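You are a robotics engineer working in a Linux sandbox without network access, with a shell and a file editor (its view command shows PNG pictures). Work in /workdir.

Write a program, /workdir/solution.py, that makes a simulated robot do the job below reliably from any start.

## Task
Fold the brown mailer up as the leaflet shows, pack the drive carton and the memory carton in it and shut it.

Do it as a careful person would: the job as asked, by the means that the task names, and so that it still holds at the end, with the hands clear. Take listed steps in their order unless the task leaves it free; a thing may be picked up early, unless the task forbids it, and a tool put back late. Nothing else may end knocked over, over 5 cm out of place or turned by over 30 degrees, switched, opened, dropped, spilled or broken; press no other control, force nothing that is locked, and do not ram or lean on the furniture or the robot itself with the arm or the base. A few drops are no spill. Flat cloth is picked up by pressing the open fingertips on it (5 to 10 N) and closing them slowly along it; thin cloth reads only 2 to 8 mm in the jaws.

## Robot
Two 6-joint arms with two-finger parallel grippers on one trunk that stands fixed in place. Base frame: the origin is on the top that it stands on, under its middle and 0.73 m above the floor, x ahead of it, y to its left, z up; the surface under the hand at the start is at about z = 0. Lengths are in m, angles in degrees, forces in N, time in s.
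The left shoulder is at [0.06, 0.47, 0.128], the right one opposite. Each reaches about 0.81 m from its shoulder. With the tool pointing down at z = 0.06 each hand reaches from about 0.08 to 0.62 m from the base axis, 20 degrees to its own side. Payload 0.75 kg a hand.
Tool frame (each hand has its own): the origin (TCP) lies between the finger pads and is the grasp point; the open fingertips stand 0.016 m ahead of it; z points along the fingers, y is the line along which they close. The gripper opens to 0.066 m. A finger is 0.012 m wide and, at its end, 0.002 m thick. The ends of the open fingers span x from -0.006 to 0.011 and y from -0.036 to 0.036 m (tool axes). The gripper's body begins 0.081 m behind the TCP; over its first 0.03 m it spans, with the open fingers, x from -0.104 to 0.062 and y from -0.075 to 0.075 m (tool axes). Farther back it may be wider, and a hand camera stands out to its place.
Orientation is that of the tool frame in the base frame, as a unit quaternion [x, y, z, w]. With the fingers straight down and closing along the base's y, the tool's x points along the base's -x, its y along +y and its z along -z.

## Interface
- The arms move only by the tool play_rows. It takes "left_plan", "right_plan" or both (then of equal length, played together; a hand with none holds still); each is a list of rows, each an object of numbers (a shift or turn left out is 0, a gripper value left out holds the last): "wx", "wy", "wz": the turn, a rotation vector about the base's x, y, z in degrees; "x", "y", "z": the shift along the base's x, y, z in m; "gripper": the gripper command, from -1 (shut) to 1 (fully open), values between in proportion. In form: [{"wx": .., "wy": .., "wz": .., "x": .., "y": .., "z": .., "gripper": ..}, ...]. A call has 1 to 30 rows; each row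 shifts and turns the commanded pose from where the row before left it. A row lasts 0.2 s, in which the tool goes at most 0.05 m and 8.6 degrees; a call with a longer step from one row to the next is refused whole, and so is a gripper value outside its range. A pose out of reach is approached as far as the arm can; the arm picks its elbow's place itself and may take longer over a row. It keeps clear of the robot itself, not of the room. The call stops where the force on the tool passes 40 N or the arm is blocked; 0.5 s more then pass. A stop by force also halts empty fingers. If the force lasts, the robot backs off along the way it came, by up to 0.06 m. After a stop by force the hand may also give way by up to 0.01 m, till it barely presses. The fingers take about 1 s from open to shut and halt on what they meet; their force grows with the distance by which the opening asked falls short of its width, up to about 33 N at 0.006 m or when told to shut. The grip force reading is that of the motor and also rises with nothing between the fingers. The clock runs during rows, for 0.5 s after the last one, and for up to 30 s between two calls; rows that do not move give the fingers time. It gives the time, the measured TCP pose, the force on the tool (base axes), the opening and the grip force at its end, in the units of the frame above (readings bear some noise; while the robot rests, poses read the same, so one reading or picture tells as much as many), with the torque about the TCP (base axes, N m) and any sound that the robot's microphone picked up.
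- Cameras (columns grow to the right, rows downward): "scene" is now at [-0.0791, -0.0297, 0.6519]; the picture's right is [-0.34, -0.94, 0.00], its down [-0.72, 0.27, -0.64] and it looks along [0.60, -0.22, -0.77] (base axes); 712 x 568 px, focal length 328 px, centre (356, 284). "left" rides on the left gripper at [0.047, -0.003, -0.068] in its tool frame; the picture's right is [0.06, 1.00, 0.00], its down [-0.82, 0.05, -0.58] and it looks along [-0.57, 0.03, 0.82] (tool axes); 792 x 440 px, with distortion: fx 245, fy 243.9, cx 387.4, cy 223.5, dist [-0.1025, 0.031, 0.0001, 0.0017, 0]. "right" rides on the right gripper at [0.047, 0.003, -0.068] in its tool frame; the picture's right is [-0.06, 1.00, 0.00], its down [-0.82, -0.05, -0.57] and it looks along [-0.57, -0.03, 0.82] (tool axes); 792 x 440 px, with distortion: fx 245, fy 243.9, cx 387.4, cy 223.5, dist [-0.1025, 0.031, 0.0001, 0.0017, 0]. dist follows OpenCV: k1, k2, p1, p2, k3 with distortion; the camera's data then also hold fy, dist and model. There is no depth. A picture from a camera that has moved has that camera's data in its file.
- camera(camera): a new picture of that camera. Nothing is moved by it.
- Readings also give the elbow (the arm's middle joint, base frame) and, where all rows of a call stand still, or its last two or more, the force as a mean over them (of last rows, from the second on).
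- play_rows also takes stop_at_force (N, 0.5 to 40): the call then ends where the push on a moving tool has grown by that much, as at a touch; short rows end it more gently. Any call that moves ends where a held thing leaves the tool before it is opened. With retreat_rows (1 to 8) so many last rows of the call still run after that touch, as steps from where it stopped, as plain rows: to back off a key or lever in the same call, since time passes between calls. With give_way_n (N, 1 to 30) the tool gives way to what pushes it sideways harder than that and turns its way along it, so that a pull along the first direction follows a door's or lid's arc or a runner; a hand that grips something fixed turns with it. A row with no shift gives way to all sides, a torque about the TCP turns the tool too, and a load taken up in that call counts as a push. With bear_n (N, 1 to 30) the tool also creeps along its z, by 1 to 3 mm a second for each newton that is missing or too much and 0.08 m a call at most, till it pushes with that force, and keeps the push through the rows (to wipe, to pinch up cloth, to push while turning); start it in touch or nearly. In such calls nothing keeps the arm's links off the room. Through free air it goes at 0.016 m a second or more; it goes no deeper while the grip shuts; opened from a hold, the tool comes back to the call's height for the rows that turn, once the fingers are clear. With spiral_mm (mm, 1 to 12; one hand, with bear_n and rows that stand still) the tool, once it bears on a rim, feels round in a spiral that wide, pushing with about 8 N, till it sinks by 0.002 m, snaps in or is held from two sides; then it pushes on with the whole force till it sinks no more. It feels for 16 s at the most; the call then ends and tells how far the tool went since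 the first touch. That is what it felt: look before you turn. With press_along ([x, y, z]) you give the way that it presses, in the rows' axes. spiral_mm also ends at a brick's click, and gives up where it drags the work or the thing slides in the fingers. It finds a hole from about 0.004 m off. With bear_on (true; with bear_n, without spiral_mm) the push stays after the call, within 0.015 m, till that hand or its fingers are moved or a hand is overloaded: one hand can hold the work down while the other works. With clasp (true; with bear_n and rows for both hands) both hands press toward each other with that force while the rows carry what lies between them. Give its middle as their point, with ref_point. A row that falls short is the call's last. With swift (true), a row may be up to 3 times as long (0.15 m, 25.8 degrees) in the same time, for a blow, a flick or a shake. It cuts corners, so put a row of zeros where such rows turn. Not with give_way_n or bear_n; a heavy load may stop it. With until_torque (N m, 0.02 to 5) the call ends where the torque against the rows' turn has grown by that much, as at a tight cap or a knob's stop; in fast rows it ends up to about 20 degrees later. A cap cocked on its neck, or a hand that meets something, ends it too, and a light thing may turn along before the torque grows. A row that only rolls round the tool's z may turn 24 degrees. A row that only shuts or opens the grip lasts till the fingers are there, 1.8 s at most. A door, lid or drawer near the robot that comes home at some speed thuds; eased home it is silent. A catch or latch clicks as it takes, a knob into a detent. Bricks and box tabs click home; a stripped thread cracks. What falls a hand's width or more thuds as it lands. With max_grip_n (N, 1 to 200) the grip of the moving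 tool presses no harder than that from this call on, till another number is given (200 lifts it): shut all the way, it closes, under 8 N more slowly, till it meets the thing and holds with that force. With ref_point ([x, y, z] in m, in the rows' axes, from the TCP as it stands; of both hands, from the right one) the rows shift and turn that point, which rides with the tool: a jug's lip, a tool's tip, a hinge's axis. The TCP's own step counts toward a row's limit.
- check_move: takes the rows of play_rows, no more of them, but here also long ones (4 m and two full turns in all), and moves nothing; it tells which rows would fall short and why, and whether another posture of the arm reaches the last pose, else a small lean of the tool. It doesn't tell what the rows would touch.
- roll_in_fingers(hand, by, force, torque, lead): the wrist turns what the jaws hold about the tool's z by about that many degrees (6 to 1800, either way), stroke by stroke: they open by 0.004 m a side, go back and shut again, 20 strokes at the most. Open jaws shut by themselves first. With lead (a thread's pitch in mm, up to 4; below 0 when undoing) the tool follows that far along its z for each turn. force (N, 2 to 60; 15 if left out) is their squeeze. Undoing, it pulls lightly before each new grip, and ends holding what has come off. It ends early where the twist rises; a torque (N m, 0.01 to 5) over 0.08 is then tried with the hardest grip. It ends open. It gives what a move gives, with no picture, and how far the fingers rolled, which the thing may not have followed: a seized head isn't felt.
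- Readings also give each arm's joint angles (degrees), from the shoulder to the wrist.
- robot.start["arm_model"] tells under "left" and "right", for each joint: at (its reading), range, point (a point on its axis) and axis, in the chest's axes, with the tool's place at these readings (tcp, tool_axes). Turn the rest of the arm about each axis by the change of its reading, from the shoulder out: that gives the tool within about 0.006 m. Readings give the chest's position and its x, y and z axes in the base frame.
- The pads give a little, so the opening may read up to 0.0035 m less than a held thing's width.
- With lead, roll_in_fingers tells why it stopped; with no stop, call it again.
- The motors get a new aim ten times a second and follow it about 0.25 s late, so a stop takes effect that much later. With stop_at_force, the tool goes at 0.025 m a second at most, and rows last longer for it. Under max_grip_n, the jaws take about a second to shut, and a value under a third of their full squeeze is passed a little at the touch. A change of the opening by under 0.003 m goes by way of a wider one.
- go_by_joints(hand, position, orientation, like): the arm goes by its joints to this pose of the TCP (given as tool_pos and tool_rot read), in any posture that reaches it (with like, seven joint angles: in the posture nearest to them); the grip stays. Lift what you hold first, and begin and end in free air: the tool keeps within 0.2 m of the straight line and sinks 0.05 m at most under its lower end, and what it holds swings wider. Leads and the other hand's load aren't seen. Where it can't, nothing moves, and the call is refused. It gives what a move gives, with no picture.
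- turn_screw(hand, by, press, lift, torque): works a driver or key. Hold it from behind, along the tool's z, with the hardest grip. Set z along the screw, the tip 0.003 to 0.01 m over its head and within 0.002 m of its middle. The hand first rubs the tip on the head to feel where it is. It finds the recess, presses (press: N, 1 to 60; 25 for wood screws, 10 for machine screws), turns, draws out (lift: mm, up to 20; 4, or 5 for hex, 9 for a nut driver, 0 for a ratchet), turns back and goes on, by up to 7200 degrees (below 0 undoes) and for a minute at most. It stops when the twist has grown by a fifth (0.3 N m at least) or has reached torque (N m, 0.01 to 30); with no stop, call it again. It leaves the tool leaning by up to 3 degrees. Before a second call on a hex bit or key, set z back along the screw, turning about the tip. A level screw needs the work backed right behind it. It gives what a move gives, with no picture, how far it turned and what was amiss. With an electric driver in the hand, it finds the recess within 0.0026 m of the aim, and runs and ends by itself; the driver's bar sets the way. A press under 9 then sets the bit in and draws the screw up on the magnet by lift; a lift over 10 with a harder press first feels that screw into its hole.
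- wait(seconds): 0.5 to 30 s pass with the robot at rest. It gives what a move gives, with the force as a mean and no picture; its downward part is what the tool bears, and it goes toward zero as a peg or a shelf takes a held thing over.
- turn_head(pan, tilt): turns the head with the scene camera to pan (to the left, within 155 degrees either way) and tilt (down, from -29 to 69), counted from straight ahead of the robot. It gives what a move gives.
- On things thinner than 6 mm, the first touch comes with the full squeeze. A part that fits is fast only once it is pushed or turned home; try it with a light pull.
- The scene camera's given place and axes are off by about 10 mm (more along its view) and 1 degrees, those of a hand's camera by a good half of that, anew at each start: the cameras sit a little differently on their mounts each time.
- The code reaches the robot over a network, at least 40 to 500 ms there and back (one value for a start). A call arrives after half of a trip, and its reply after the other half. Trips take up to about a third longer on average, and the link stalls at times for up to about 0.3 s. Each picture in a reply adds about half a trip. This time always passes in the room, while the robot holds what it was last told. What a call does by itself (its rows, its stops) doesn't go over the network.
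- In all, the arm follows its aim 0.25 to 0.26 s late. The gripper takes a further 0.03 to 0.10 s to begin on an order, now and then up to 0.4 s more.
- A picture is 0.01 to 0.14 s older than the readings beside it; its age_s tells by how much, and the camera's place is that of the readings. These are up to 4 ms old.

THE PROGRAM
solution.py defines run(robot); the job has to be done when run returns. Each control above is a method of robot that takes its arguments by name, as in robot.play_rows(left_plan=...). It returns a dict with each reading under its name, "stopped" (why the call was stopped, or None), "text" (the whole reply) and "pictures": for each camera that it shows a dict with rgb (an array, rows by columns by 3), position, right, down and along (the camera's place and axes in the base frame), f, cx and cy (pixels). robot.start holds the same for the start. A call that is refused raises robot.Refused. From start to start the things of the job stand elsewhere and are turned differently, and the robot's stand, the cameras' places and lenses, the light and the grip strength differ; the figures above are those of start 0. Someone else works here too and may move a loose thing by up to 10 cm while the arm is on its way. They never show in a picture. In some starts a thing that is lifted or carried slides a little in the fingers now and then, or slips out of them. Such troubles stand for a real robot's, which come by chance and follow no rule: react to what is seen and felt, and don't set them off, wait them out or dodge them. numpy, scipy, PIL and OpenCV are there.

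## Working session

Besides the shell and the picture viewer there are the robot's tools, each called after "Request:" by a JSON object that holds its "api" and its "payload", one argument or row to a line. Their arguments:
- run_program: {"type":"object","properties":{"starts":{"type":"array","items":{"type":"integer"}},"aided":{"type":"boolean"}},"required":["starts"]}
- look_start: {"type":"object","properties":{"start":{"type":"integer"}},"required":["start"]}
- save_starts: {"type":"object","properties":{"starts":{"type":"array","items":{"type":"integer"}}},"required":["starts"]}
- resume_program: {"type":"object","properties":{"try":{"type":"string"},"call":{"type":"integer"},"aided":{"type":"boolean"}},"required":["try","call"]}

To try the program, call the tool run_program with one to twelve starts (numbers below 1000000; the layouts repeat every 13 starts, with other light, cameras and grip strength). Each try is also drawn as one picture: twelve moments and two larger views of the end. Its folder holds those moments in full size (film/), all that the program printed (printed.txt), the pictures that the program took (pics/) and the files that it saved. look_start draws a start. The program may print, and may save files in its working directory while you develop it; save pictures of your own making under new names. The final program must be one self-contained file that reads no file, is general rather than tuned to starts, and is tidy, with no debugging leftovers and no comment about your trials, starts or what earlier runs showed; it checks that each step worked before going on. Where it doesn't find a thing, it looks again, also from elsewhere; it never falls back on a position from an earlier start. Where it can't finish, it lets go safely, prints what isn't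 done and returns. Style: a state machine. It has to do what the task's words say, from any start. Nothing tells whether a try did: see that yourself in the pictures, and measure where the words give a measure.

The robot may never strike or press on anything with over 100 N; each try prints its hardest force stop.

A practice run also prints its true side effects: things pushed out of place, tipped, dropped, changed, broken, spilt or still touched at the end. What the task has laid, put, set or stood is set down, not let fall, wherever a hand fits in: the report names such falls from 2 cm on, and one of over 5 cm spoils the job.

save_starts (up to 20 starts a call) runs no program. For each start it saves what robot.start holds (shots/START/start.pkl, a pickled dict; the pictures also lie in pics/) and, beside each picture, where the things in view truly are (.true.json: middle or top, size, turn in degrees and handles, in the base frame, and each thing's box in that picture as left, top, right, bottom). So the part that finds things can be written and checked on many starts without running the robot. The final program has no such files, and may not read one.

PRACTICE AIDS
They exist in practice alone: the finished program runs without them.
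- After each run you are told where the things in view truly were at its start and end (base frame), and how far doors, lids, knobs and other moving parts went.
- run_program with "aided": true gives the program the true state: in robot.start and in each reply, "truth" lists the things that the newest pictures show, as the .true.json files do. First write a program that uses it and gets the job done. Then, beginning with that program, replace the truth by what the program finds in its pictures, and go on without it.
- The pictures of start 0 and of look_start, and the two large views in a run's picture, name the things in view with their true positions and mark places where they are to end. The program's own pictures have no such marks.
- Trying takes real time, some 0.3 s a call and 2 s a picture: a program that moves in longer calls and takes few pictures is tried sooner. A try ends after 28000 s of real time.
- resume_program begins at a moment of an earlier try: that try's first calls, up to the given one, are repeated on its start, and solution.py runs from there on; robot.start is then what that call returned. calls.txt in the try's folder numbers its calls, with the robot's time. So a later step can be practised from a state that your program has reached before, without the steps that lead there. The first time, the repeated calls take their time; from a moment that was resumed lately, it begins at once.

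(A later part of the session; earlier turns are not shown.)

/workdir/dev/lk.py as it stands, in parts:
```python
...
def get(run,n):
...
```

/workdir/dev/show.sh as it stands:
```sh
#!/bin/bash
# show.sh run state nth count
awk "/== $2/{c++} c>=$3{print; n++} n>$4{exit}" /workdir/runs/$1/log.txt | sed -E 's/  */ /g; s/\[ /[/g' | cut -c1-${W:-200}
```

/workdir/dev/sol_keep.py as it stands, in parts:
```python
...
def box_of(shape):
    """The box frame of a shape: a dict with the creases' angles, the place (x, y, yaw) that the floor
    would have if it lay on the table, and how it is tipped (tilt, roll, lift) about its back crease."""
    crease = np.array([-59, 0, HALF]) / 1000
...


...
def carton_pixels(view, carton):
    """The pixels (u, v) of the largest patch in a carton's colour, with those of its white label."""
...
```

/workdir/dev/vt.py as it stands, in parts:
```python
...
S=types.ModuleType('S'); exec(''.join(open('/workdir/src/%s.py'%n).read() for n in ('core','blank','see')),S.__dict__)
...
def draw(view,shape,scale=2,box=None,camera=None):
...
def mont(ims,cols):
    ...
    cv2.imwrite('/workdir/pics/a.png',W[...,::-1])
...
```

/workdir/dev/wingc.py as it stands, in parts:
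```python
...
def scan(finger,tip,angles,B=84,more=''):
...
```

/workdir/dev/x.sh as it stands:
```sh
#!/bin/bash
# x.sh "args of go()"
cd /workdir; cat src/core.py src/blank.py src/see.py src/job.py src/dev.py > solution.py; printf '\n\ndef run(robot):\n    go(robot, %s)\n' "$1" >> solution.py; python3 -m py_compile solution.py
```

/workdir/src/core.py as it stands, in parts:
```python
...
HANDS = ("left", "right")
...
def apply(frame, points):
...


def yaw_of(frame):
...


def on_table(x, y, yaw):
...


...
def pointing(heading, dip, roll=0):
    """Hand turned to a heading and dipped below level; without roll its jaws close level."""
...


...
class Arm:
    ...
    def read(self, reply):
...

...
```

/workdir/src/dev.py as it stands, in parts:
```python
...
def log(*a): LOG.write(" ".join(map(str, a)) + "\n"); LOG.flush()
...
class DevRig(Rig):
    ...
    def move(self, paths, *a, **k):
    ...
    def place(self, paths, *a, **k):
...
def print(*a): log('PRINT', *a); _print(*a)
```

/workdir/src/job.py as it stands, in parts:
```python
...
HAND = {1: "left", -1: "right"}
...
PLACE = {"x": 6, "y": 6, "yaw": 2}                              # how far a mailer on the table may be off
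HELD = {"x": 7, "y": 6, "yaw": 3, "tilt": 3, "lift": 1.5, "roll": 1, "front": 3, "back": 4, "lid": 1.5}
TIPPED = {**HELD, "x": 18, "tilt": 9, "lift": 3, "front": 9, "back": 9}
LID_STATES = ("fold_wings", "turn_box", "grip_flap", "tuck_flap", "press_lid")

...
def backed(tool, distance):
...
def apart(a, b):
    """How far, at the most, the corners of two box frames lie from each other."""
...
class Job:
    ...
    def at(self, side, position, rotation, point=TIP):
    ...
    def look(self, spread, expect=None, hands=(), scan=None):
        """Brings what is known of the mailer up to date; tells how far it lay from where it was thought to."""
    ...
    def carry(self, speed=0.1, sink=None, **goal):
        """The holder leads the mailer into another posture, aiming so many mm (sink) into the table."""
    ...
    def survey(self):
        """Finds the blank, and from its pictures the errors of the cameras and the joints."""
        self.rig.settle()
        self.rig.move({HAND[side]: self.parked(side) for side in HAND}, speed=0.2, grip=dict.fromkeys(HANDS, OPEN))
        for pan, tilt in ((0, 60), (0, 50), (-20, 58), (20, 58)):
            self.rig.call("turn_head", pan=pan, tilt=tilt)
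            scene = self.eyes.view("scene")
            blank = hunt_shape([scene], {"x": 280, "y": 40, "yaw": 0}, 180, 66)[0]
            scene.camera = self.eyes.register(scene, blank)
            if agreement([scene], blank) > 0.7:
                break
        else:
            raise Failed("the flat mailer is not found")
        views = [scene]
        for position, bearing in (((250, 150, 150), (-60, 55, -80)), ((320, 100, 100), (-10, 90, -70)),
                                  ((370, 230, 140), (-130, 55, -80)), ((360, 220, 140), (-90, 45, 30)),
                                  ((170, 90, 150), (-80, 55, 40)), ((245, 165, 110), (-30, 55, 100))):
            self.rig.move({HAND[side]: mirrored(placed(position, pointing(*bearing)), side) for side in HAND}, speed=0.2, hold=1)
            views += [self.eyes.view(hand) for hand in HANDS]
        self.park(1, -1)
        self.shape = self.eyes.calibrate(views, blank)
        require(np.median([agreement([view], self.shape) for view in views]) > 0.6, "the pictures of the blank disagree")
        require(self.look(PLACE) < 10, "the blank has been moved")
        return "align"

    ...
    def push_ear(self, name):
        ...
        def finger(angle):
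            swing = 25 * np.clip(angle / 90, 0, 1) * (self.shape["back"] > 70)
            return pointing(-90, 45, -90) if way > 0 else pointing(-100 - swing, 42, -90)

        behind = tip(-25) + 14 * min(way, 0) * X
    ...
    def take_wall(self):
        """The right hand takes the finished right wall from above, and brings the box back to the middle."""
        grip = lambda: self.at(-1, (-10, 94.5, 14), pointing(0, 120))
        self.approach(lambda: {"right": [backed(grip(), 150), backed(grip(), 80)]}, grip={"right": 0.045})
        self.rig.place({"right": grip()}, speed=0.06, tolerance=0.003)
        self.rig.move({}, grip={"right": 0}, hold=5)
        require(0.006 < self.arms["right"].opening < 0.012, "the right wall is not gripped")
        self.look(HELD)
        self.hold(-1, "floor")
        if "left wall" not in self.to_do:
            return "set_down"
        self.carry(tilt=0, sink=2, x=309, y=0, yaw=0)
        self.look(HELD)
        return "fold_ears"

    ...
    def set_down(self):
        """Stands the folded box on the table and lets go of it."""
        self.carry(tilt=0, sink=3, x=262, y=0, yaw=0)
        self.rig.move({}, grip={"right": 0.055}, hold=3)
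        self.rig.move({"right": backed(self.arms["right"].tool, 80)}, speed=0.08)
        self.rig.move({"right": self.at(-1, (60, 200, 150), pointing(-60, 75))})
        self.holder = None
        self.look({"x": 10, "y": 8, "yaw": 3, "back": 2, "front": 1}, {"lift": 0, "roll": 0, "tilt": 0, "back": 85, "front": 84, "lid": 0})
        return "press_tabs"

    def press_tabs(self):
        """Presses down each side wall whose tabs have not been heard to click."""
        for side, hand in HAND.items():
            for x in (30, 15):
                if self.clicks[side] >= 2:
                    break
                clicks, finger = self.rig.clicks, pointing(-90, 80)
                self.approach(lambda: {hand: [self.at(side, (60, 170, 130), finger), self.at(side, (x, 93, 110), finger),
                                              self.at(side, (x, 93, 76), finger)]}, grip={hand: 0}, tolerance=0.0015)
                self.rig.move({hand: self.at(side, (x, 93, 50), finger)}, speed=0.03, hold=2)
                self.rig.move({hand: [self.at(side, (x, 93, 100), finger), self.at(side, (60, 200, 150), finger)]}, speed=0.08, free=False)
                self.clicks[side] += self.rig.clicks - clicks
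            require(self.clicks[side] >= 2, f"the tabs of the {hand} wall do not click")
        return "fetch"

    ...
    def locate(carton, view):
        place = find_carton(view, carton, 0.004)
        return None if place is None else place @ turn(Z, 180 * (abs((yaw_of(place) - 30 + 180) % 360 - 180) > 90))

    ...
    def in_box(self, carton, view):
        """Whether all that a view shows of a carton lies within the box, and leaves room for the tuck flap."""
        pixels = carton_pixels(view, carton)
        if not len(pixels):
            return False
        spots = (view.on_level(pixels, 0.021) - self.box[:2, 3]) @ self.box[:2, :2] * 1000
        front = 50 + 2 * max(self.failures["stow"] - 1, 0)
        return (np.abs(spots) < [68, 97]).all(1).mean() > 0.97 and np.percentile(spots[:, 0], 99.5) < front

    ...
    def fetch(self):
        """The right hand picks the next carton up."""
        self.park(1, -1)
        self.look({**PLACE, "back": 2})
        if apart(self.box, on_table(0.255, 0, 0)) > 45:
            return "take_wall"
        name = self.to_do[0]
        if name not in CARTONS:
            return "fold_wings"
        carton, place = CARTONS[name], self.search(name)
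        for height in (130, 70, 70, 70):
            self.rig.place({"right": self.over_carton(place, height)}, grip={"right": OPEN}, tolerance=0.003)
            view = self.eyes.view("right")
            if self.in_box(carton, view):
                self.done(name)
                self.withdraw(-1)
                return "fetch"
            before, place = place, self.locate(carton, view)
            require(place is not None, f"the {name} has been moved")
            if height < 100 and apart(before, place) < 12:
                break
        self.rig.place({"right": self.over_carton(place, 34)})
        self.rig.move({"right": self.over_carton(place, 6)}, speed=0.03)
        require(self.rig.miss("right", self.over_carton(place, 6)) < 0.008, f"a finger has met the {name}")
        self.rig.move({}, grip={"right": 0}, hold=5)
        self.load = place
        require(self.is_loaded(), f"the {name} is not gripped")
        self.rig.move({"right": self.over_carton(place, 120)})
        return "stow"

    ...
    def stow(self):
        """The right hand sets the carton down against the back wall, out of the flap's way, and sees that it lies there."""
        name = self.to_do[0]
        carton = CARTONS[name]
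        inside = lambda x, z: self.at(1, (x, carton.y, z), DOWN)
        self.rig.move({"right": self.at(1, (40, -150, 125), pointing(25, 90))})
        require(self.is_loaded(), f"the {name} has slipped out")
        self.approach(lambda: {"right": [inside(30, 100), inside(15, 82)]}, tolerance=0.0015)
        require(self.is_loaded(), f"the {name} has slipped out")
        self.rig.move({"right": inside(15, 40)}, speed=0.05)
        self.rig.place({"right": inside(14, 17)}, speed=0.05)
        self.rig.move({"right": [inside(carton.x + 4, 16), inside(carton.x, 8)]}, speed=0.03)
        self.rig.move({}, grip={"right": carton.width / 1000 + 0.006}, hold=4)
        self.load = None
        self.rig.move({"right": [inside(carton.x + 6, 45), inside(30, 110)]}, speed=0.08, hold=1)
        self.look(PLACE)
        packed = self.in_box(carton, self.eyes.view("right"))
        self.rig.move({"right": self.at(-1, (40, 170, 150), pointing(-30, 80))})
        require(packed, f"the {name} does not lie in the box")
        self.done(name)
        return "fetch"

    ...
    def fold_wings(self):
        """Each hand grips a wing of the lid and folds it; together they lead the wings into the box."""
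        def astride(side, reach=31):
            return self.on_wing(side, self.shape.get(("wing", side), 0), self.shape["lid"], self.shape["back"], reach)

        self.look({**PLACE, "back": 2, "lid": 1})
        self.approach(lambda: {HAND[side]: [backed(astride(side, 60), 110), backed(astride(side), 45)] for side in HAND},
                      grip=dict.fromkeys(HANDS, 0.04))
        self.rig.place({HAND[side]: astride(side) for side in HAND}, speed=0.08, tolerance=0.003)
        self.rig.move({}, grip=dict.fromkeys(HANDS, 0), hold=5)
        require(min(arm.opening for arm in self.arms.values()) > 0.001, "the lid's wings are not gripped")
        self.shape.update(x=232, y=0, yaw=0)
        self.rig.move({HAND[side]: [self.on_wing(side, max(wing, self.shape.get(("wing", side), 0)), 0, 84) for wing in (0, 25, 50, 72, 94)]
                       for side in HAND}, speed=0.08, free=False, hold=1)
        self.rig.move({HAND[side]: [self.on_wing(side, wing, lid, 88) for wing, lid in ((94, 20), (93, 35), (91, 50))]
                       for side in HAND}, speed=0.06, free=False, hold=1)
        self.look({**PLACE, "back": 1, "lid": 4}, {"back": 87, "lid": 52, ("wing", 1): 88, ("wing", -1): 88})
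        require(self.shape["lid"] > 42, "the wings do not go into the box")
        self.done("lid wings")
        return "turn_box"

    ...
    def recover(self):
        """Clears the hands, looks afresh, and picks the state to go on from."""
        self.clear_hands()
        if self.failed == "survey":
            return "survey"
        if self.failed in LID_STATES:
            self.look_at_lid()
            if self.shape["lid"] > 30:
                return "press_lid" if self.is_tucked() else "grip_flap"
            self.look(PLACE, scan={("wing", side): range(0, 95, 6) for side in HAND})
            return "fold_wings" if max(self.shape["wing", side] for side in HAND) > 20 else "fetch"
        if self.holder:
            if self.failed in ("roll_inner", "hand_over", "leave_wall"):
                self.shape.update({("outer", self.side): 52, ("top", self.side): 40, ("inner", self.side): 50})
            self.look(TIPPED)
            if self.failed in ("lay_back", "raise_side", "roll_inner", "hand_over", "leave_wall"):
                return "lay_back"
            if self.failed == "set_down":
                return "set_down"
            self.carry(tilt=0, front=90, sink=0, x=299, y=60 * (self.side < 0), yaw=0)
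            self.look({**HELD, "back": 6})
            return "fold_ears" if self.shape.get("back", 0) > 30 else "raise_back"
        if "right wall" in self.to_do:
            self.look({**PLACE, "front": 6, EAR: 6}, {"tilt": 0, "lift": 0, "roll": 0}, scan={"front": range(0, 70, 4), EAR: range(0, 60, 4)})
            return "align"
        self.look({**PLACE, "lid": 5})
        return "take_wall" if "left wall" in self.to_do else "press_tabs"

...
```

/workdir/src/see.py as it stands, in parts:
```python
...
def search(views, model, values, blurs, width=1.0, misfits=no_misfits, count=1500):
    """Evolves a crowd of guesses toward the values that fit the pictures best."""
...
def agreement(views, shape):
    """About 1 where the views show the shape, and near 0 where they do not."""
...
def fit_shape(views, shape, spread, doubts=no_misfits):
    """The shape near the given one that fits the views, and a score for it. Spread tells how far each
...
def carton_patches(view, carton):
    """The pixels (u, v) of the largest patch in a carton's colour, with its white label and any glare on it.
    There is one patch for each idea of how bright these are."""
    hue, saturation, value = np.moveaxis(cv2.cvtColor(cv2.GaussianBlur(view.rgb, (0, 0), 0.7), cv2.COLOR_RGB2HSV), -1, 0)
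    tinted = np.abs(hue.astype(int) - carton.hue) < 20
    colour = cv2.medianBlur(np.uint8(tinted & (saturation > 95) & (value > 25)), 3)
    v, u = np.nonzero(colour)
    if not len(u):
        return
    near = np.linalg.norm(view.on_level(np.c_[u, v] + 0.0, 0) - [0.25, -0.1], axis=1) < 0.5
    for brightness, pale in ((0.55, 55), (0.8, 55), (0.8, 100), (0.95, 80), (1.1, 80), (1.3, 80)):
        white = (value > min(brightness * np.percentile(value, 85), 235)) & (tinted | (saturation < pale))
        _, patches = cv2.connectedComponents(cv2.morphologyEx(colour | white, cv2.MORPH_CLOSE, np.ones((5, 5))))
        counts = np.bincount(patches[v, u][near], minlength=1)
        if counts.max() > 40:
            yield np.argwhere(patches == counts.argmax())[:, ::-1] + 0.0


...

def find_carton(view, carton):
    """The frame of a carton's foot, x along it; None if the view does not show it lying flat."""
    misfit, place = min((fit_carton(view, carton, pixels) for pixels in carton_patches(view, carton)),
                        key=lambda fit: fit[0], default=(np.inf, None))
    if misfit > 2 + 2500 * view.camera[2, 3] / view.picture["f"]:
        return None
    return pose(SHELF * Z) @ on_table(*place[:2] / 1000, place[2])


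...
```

View /workdir/pics/a.png

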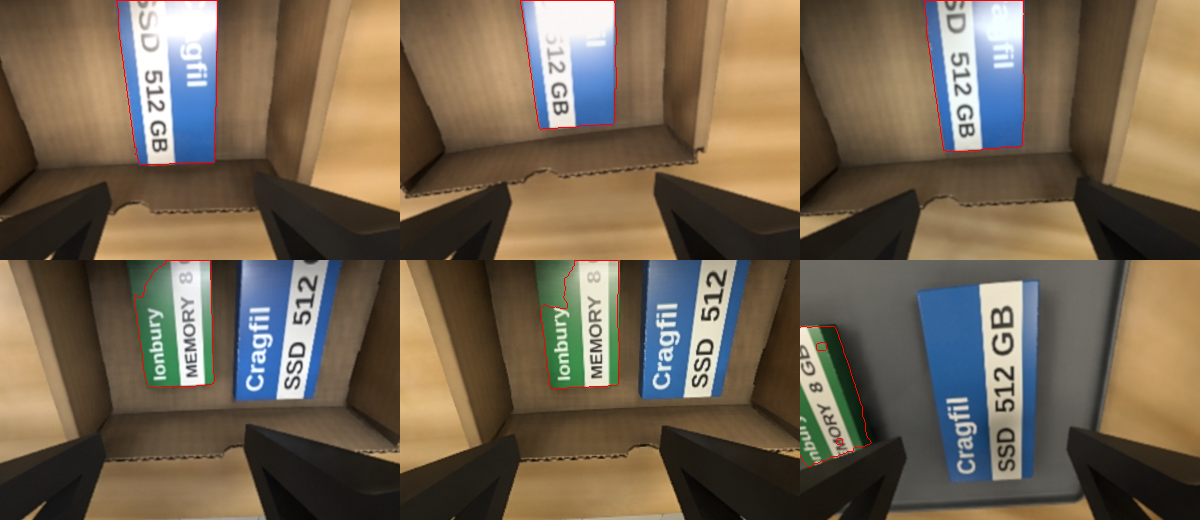

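```bash
cd /workdir; for d in runs/09[589]*; do awk -v n=$(basename $d | sed 's/_start/\//') '{gsub(/  +/," ")} /== fold_wings/{exit} /look/&&match($0,/(Flap|Lid)=-?[0-9]+/){a=$0; s=""; while(match(a,/(Flap|Lid)=-?[0-9]+/)){t=substr(a,RSTART,RLENGTH); a=substr(a,RSTART+RLENGTH); split(t,q,"="); if(q[2]>4||q[2]<-4) s=s" "t}; if(s) o=o" | "$3 s} END{if(o) print n o}' $d/log.txt; done | cut -c1-220; grep -E "look (set_down|fetch|stow)" runs/099_start55/log.txt | sed -E 's/  */ /g; s/\[ /[/g' | head -12;  grep -E "look (set_down|fetch|stow)" runs/099_start58/log.txt | sed -E 's/  */ /g; s/\[ /[/g' | head -5
```

```text
098/55 | recover+14 Lid=7 | leave_wall+6 Lid=11 | recover+14 Lid=11 | recover+14 Lid=10 | lay_back+12 Lid=12 | recover+14 Lid=13 | lay_back+12 Lid=9 | leave_wall+6 Lid=13 | recover+14 Lid=13 | lay_back+12 Lid=12 | leave_
099/55 | stow+15 Flap=18
099/58 | press_tabs+7 Lid=17 | press_tabs+7 Lid=10 | take_wall+7 Lid=7
198 look set_down+7 fit 1.30 (274 -2 y-1.9 t0 l0 r0) err [1 0 0] [0 0 0]
200 look fetch+3 fit 1.30 (274 -2 y-2.0 t0 l0 r0) err [1 0 0] [0 0 0]
218 look stow+7 fit 1.27 (274 -2 y-2.0 t0 l0 r0) err [1 0 0] [0 0 1]
227 look stow+15 fit 0.89 (242 0 y-2.2 t0 l0 r0) err [-17 -1 0] [0 0 0] B=84/91 Flap=18/0
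236 look fetch+3 fit 0.95 (241 -0 y-2.9 t0 l0 r0) err [-18 -2 0] [0 0 0]
258 look stow+7 fit 0.97 (237 2 y-1.6 t0 l0 r0) err [-11 -1 0] [0 0 -1]
268 look stow+15 fit 0.92 (212 3 y0.5 t0 l0 r0) err [-7 -1 0] [0 0 0]
277 look fetch+3 fit 0.99 (219 3 y1.4 t0 l0 r0) err [0 -1 0] [0 0 1]
290 look fetch+3 fit 1.00 (220 3 y1.5 t0 l0 r0) err [1 -1 0] [0 0 1]
308 look stow+7 fit 0.94 (220 3 y1.4 t0 l0 r0) err [1 0 0] [0 0 1]
314 look stow+15 fit 0.96 (220 3 y1.4 t0 l0 r0) err [1 -1 0] [0 0 1]
318 look fetch+3 fit 0.99 (220 3 y1.5 t0 l0 r0) err [1 -1 0] [0 0 1]
281 look set_down+7 fit 1.15 (285 -1 y-1.3 t0 l0 r0) err [-1 0 0] [0 0 0]
356 look fetch+3 fit 1.07 (246 -11 y13.7 t0 l0 r0) err [-8 1 0] [0 0 -1] l.in=99/100 r.top=80/80 r.in=99/100
380 look stow+7 fit 1.08 (245 -12 y14.0 t0 l0 r0) err [-8 0 0] [0 0 0]
389 look stow+15 fit 0.82 (220 -17 y15.0 t0 l0 r0) err [-13 1 0] [0 0 1]
398 look fetch+3 fit 1.02 (227 -16 y14.1 t0 l0 r0) err [-7 0 0] [0 0 0]
```

```bash
cd /workdir; W=170 dev/show.sh 099_start55 stow 1 12; python3 - <<'E'
import sys; sys.path.insert(0,'/workdir/dev')
from lk import *
ims=[]
for n in (218,227):
    d,v=get('099_start55',n); ims.append(draw(v[0],d['shape'],1.4,(60,120,480,560)))
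mont(ims,2)
E
```

```text
212 == stow clock 521
213 mv stow+5 R[41 -150 122] e[1 0 -3] F[-9 -13 -7] o52.7
217 mv stow+7 R[17 30 84] e[2 0 2] F[2 7 5] o52.7
218 carton dri [5 29 85 0 1]
218 look stow+7 fit 1.27 (274 -2 y-2.0 t0 l0 r0) err [1 0 0] [0 0 1]
219 mv stow+9 R[16 27 40] e[1 -3 0] F[4 6 6] o52.7
223 mv stow+10 R[15 27 10] e[1 -3 -7] F[5 11 17] o52.7
224 mv stow+11 R[0 27 9] e[10 -3 1] F[12 17 18] o52.7
225 mv stow+12 R[-3 27 6] e[7 -3 -2] F[8 8 14] o58.7
226 mv stow+14 R[23 35 97] e[-7 5 -13] F[0 1 3] o59.8
227 carton dri [1 25 12 -1 0]
227 look stow+15 fit 0.89 (242 0 y-2.2 t0 l0 r0) err [-17 -1 0] [0 0 0] B=84/91 Flap=18/0
229 mv stow+17 R[38 -176 148] e[-2 -6 -2] F[7 13 5] o59.8
```

View /workdir/pics/a.png

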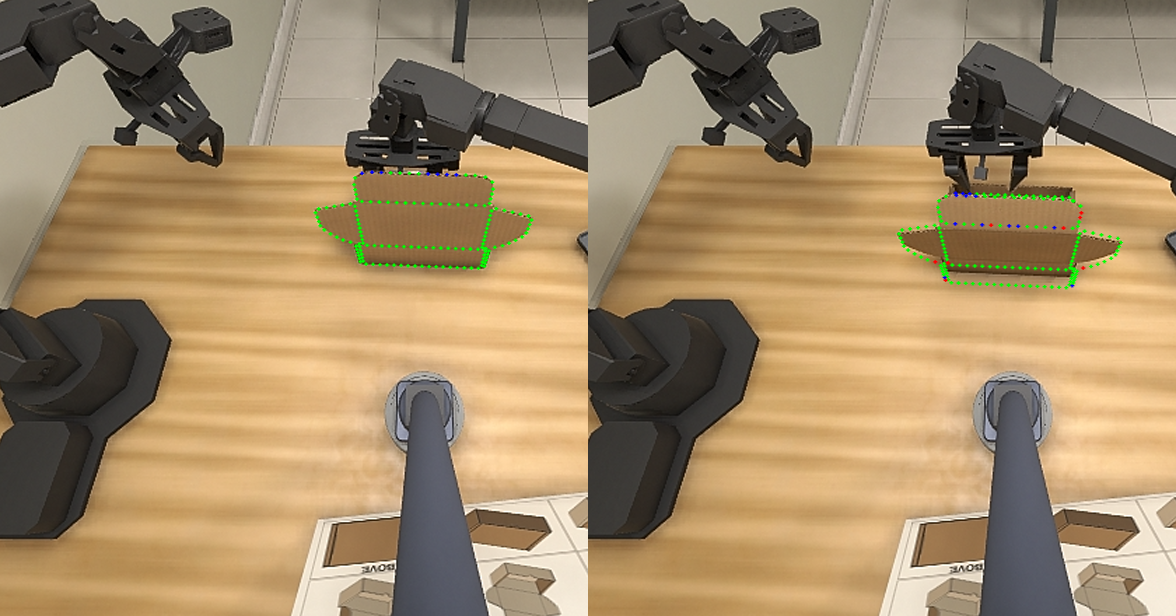

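```bash
cd /workdir; cat > dev/ol.py <<'E'
"""replay the looks at the open box with another spread"""
import sys; sys.path.insert(0,'/workdir/dev')
from lk import *
import re
from multiprocessing import Pool
P={'x':6,'y':6,'yaw':2}; SP={'old':None,'a':{**P,'back':2,'lid':1.5,'flap':4},'b':{**P,'x':8,'back':3,'lid':2,'flap':6}}
def one(a):
    R,n=a; d,v=get(R,n); T=d['true']
    if 'x' not in T: return None
    out=[]
    for k,sp in SP.items():
        s=d['shape'] if sp is None else S.fit_shape(v,d['guess'],sp)[0]; e=np.linalg.inv(d['gauge']@S.box_of(T))@S.box_of(s)
        out.append([*(S.apply(e,(0,0,.03))*1e3)[:2],S.yaw_of(e),s['back']+s.get('lid',0)-T.get('back',np.nan)-T.get('lid',np.nan),s.get('flap',0)-T.get('flap',np.nan),S.agreement(v,s)])
    return R,n,d['where'],np.array(out)
if __name__=='__main__':
    jobs=[]
    for R in sorted(glob.glob('/workdir/runs/099*')+glob.glob('/workdir/runs/098_start[45][0-3]')):
        jobs+=[(R.split('/')[-1],int(l.split()[0])) for l in open(R+'/log.txt') if re.search(r'look (stow|fetch|press_tabs|take_wall|fold_wings\+[56])',l)][:11]
    res=[r for r in Pool(2).map(one,jobs) if r]; A=np.array([r[3] for r in res]); print(len(res))
    for i,k in enumerate(SP): print(k,*np.nanpercentile(np.abs(A[:,i]),[50,90,100],axis=0))
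    for r in res:
        if np.abs(r[3][:,:2]).max()>3.5: print(r[0],r[1],r[2],*[np.r_[x[[0,3,4]].round(),x[5]] for x in r[3]])
E
OMP_NUM_THREADS=1 python3 dev/ol.py 2>&1 | cut -c1-200 | head -40
```

```text
130
old [1.  0.5 0.3 0.4 0.3 1.3] [2.8 1.  0.6 2.3 0.6 1.3] [17.5  1.6  1.3  9.4 18.5  1.3]
a [1.1 0.4 0.3 0.4 1.1 1.3] [2.6 1.  0.6 1.1 2.5 1.3] [14.7  1.2  1.6  3.1 12.8  1.3]
b [1.1 0.4 0.3 0.4 1.2 1.3] [2.4 1.  0.6 1.1 3.3 1.3] [15.5  1.2  1.7  2.8  4.2  1.3]
099_start55 227 stow+15 [-17.    9.  -18.    0.9] [  1.    1.  -13.    1.1] [ 1.   1.  -4.   1.2]
099_start55 236 fetch+3 [-18.  nan  nan   1.] [-7.   nan  nan  1.2] [0.  nan nan 1.3]
099_start55 258 stow+7 [-11.   5.  nan   1.] [-5.  1. nan  1.] [-3.   1.   nan  1.1]
099_start55 268 stow+15 [ -7.    5.  -18.    0.9] [ 0.   0.  -4.   1.3] [ 1.   0.  -3.   1.3]
099_start58 286 press_tabs+7 [ 2.  -9.  -1.   0.8] [-15.   -3.   -2.    1.1] [-15.   -3.   -2.    1.1]
099_start58 296 press_tabs+7 [-4.  -2.   nan  1.1] [-7.  -1.   nan  1.1] [-13.    0.    nan   1.2]
099_start58 311 press_tabs+7 [-7.  -3.  -1.   1.1] [-11.   -2.   -1.    1.1] [-11.   -2.   -1.    1.1]
099_start58 320 press_tabs+7 [-3.  -2.  -1.   1.1] [-9.  -0.  -1.   1.1] [-9.  -0.  -1.   1.1]
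099_start58 333 press_tabs+7 [-9.  -1.  -1.   1.1] [-8.  -1.   3.   1.1] [-8.  -1.   3.   1.1]
099_start58 342 press_tabs+7 [-7. -1. -1.  1.] [-1. -2.  2.  1.] [-2.  -2.   3.   1.1]
099_start58 350 press_tabs+7 [-7.  -0.  -1.   1.1] [-1.  -2.  -2.   1.1] [ 0.  -1.   3.   1.1]
099_start58 356 fetch+3 [-8.   nan  nan  1.1] [-1.   nan  nan  1.1] [-1.   nan  nan  1.1]
099_start58 380 stow+7 [-8.  -0.  -1.   1.1] [-5.  -1.   0.   1.1] [-4.  -1.   0.   1.1]
099_start58 389 stow+15 [-13.    2.    1.    0.8] [-0.  -2.   2.   1.1] [ 0.  -1.   2.   1.2]
099_start58 398 fetch+3 [-7. nan nan  1.] [-1.   nan  nan  1.1] [0.  nan nan 1.1]
```

```bash
cd /workdir; python3 - <<'E'
p='src/job.py'; s=open(p).read()
def rep(a,b,n=1):
    global s
    assert s.count(a)==n,(s.count(a),a); s=s.replace(a,b)
rep('''HELD = {''','''STANDING = {**PLACE, "x": 8, "back": 3, "lid": 2, "flap": 6}    # the same for the open box
HELD = {''')
rep('''LID_STATES =''','''PACKING = {"x": 260, "y": 0, "yaw": -9}                         # where the right forearm clears the upright lid
LID_STATES =''')
rep('''            swing = 25 * np.clip(angle / 90, 0, 1) * (self.shape["back"] > 70)
            return pointing(-90, 45, -90) if way > 0 else pointing(-100 - swing, 42, -90)
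''','''            upright = self.shape["back"] > 70       # the hand then has to keep off the lid's wing
            swing = 25 * np.clip(angle / 90, 0, 1) * upright
            return pointing(-90, 45, -90) if way > 0 else pointing(-100 - swing, 42 - 8 * upright, -90)
''')
rep('''backed(grip(), 80)]}, grip={"right": 0.045})''','''backed(grip(), 80)]}, STANDING, grip={"right": 0.045})''')
rep('''self.carry(tilt=0, sink=3, x=262, y=0, yaw=0)''','''self.carry(tilt=0, sink=3, **PACKING)''')
rep('''self.look({"x": 10, "y": 8, "yaw": 3, "back": 2, "front": 1}, {"lift": 0, "roll": 0, "tilt": 0, "back": 85, "front": 84, "lid": 0})''',
    '''self.look({**STANDING, "y": 8, "yaw": 3}, {"lift": 0, "roll": 0, "tilt": 0, "back": 86, "front": 84, "lid": 0})''')
rep('''self.at(side, (x, 93, 76), finger)]}, grip''','''self.at(side, (x, 93, 76), finger)]}, STANDING, grip''')
rep('''find_carton(view, carton, 0.004)''','''find_carton(view, carton)''')
rep('''        pixels = carton_pixels(view, carton)
        if not len(pixels):
''','''        pixels = next(carton_patches(view, carton), None)
        if pixels is None:
''')
rep('''        self.look({**PLACE, "back": 2})
        if apart(self.box, on_table(0.255, 0, 0)) > 45:''','''        self.look(STANDING)
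        if apart(self.box, box_of({**PACKING, "x": 252})) > 45:''')
rep('''        for height in (130, 70, 70, 70):''','''        for height in (130, *[70 + 7 * self.failures["fetch"]] * 3):''')
rep('''inside(15, 82)]}, tolerance=0.0015)''','''inside(15, 82)]}, STANDING, tolerance=0.0015)''')
rep('''        self.rig.move({"right": inside(15, 40)}, speed=0.05)
        self.rig.place({"right": inside(14, 17)}, speed=0.05)
        self.rig.move({"right": [inside(carton.x + 4, 16), inside(carton.x, 8)]}, speed=0.03)
''','''        self.rig.move({"right": inside(15, 45)}, speed=0.05)
        self.rig.place({"right": inside(14, 28)}, speed=0.05, tolerance=0.002)
        self.rig.move({"right": [inside(carton.x + 4, 26), inside(carton.x, 8)]}, speed=0.03, hold=1)
''')
rep('''        self.look(PLACE)
        packed''','''        self.look(STANDING)
        packed''')
rep('''        self.look({**PLACE, "back": 2, "lid": 1})
''','''        self.look(STANDING)
''')
rep('''for side in HAND},
                      grip=dict.fromkeys(HANDS, 0.04))''','''for side in HAND},
                      STANDING, grip=dict.fromkeys(HANDS, 0.04))''')
rep('''self.look({**PLACE, "lid": 5})''','''self.look({**STANDING, "lid": 5})''')
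open(p,'w').write(s)
p='src/see.py'; s=open(p).read()
rep('''((0.55, 55), (0.8, 55), (0.8, 100), (0.95, 80), (1.1, 80), (1.3, 80))''','''((1.1, 80), (0.95, 80), (0.8, 100), (0.8, 55), (0.55, 55))''')
rep('''There is one patch for each idea of how bright these are."""''','''There is one patch for each idea of how bright these are, the strictest first."""''')
open(p,'w').write(s)
E
dev/x.sh ""; GAP=.015 python3 dev/dry.py 2>&1 | cut -c1-150 | sed -n '6,40p'; python3 - <<'E'
import sys; sys.path.insert(0,'/workdir/dev')
from wingc import *
scan(lambda a:S.pointing(-100-25*np.clip(a/90,0,1),34,-90),tip,(-25,0,15,120,140,155))
E
```

```text
38 WARN grip_front+9 l.cam/l.fe
39 WARN grip_front+11 l.cam/l.fe
42 WARN raise_back+7 right body low 10
76 WARN seat_tabs+6 gap 3 L.d405/R.wrist row 7/11
77 WARN seat_tabs+8 gap 8 L.d405/R.wrist row 0/8
82 WARN hand_over+7 left elbow 523
85 WARN push_ear+15 l.rail/l.fe
108 WARN seat_tabs+6 gap 10 L.rail/R.rail row 7/10
112 WARN leave_wall+5 left elbow 502
140 WARN stow+11 r.cam/Lid
141 WARN stow+12 r.cam/Lid
142 WARN stow+14 r.cam/Lid
145 WARN fetch+11 right elbow 526
146 WARN fetch+11 right elbow 522
147 WARN fetch+21 right elbow 504
150 WARN fetch+27 right elbow 524
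151 WARN stow+5 right elbow 518
160 WARN fold_wings+6 left elbow 498 right elbow 503
163 WARN fold_wings+12 gap 8 L.d405/R.d405 row 6/25
164 WARN fold_wings+14 gap 14 L.rail/R.rail row 5/15
177 WARN tuck_flap+4 right post 17 right post 18 right post 23
178 WARN tuck_flap+4 right post 13 right post 16 right post 17 right post 18 right post 23
182 WARN tuck_flap+12 r.rail/Flap r.rail/Lid
183 WARN tuck_flap+13 r.rail/Flap
185 WARN tuck_flap+15 r.rail/Flap
PRINT The mailer is folded, packed and shut.

-25 [-83 128  36] rail/l.w d18 [-75 158 148] n-18..30
0 [-67 133  38]
15 [-57 133  39]
120 [-28  80  42]
140 [-35  69  41]
155 [-43  62  40] cam/l.w d15 [-59 142  93] n11..59
```

```bash
cd /workdir && ls && wc -l src/*.py && cat dev/x.sh
```

```text
__pycache__
dev
log.txt
pics
runs
shots
solution.py
src
start0
   106 src/blank.py
   262 src/core.py
   121 src/dev.py
   797 src/job.py
   390 src/see.py
   185 src/stage.py
   155 src/stage_old.py
  2016 total
#!/bin/bash
# x.sh "args of go()"
cd /workdir; cat src/core.py src/blank.py src/see.py src/job.py src/dev.py > solution.py; printf '\n\ndef run(robot):\n    go(robot, %s)\n' "$1" >> solution.py; python3 -m py_compile solution.py
```

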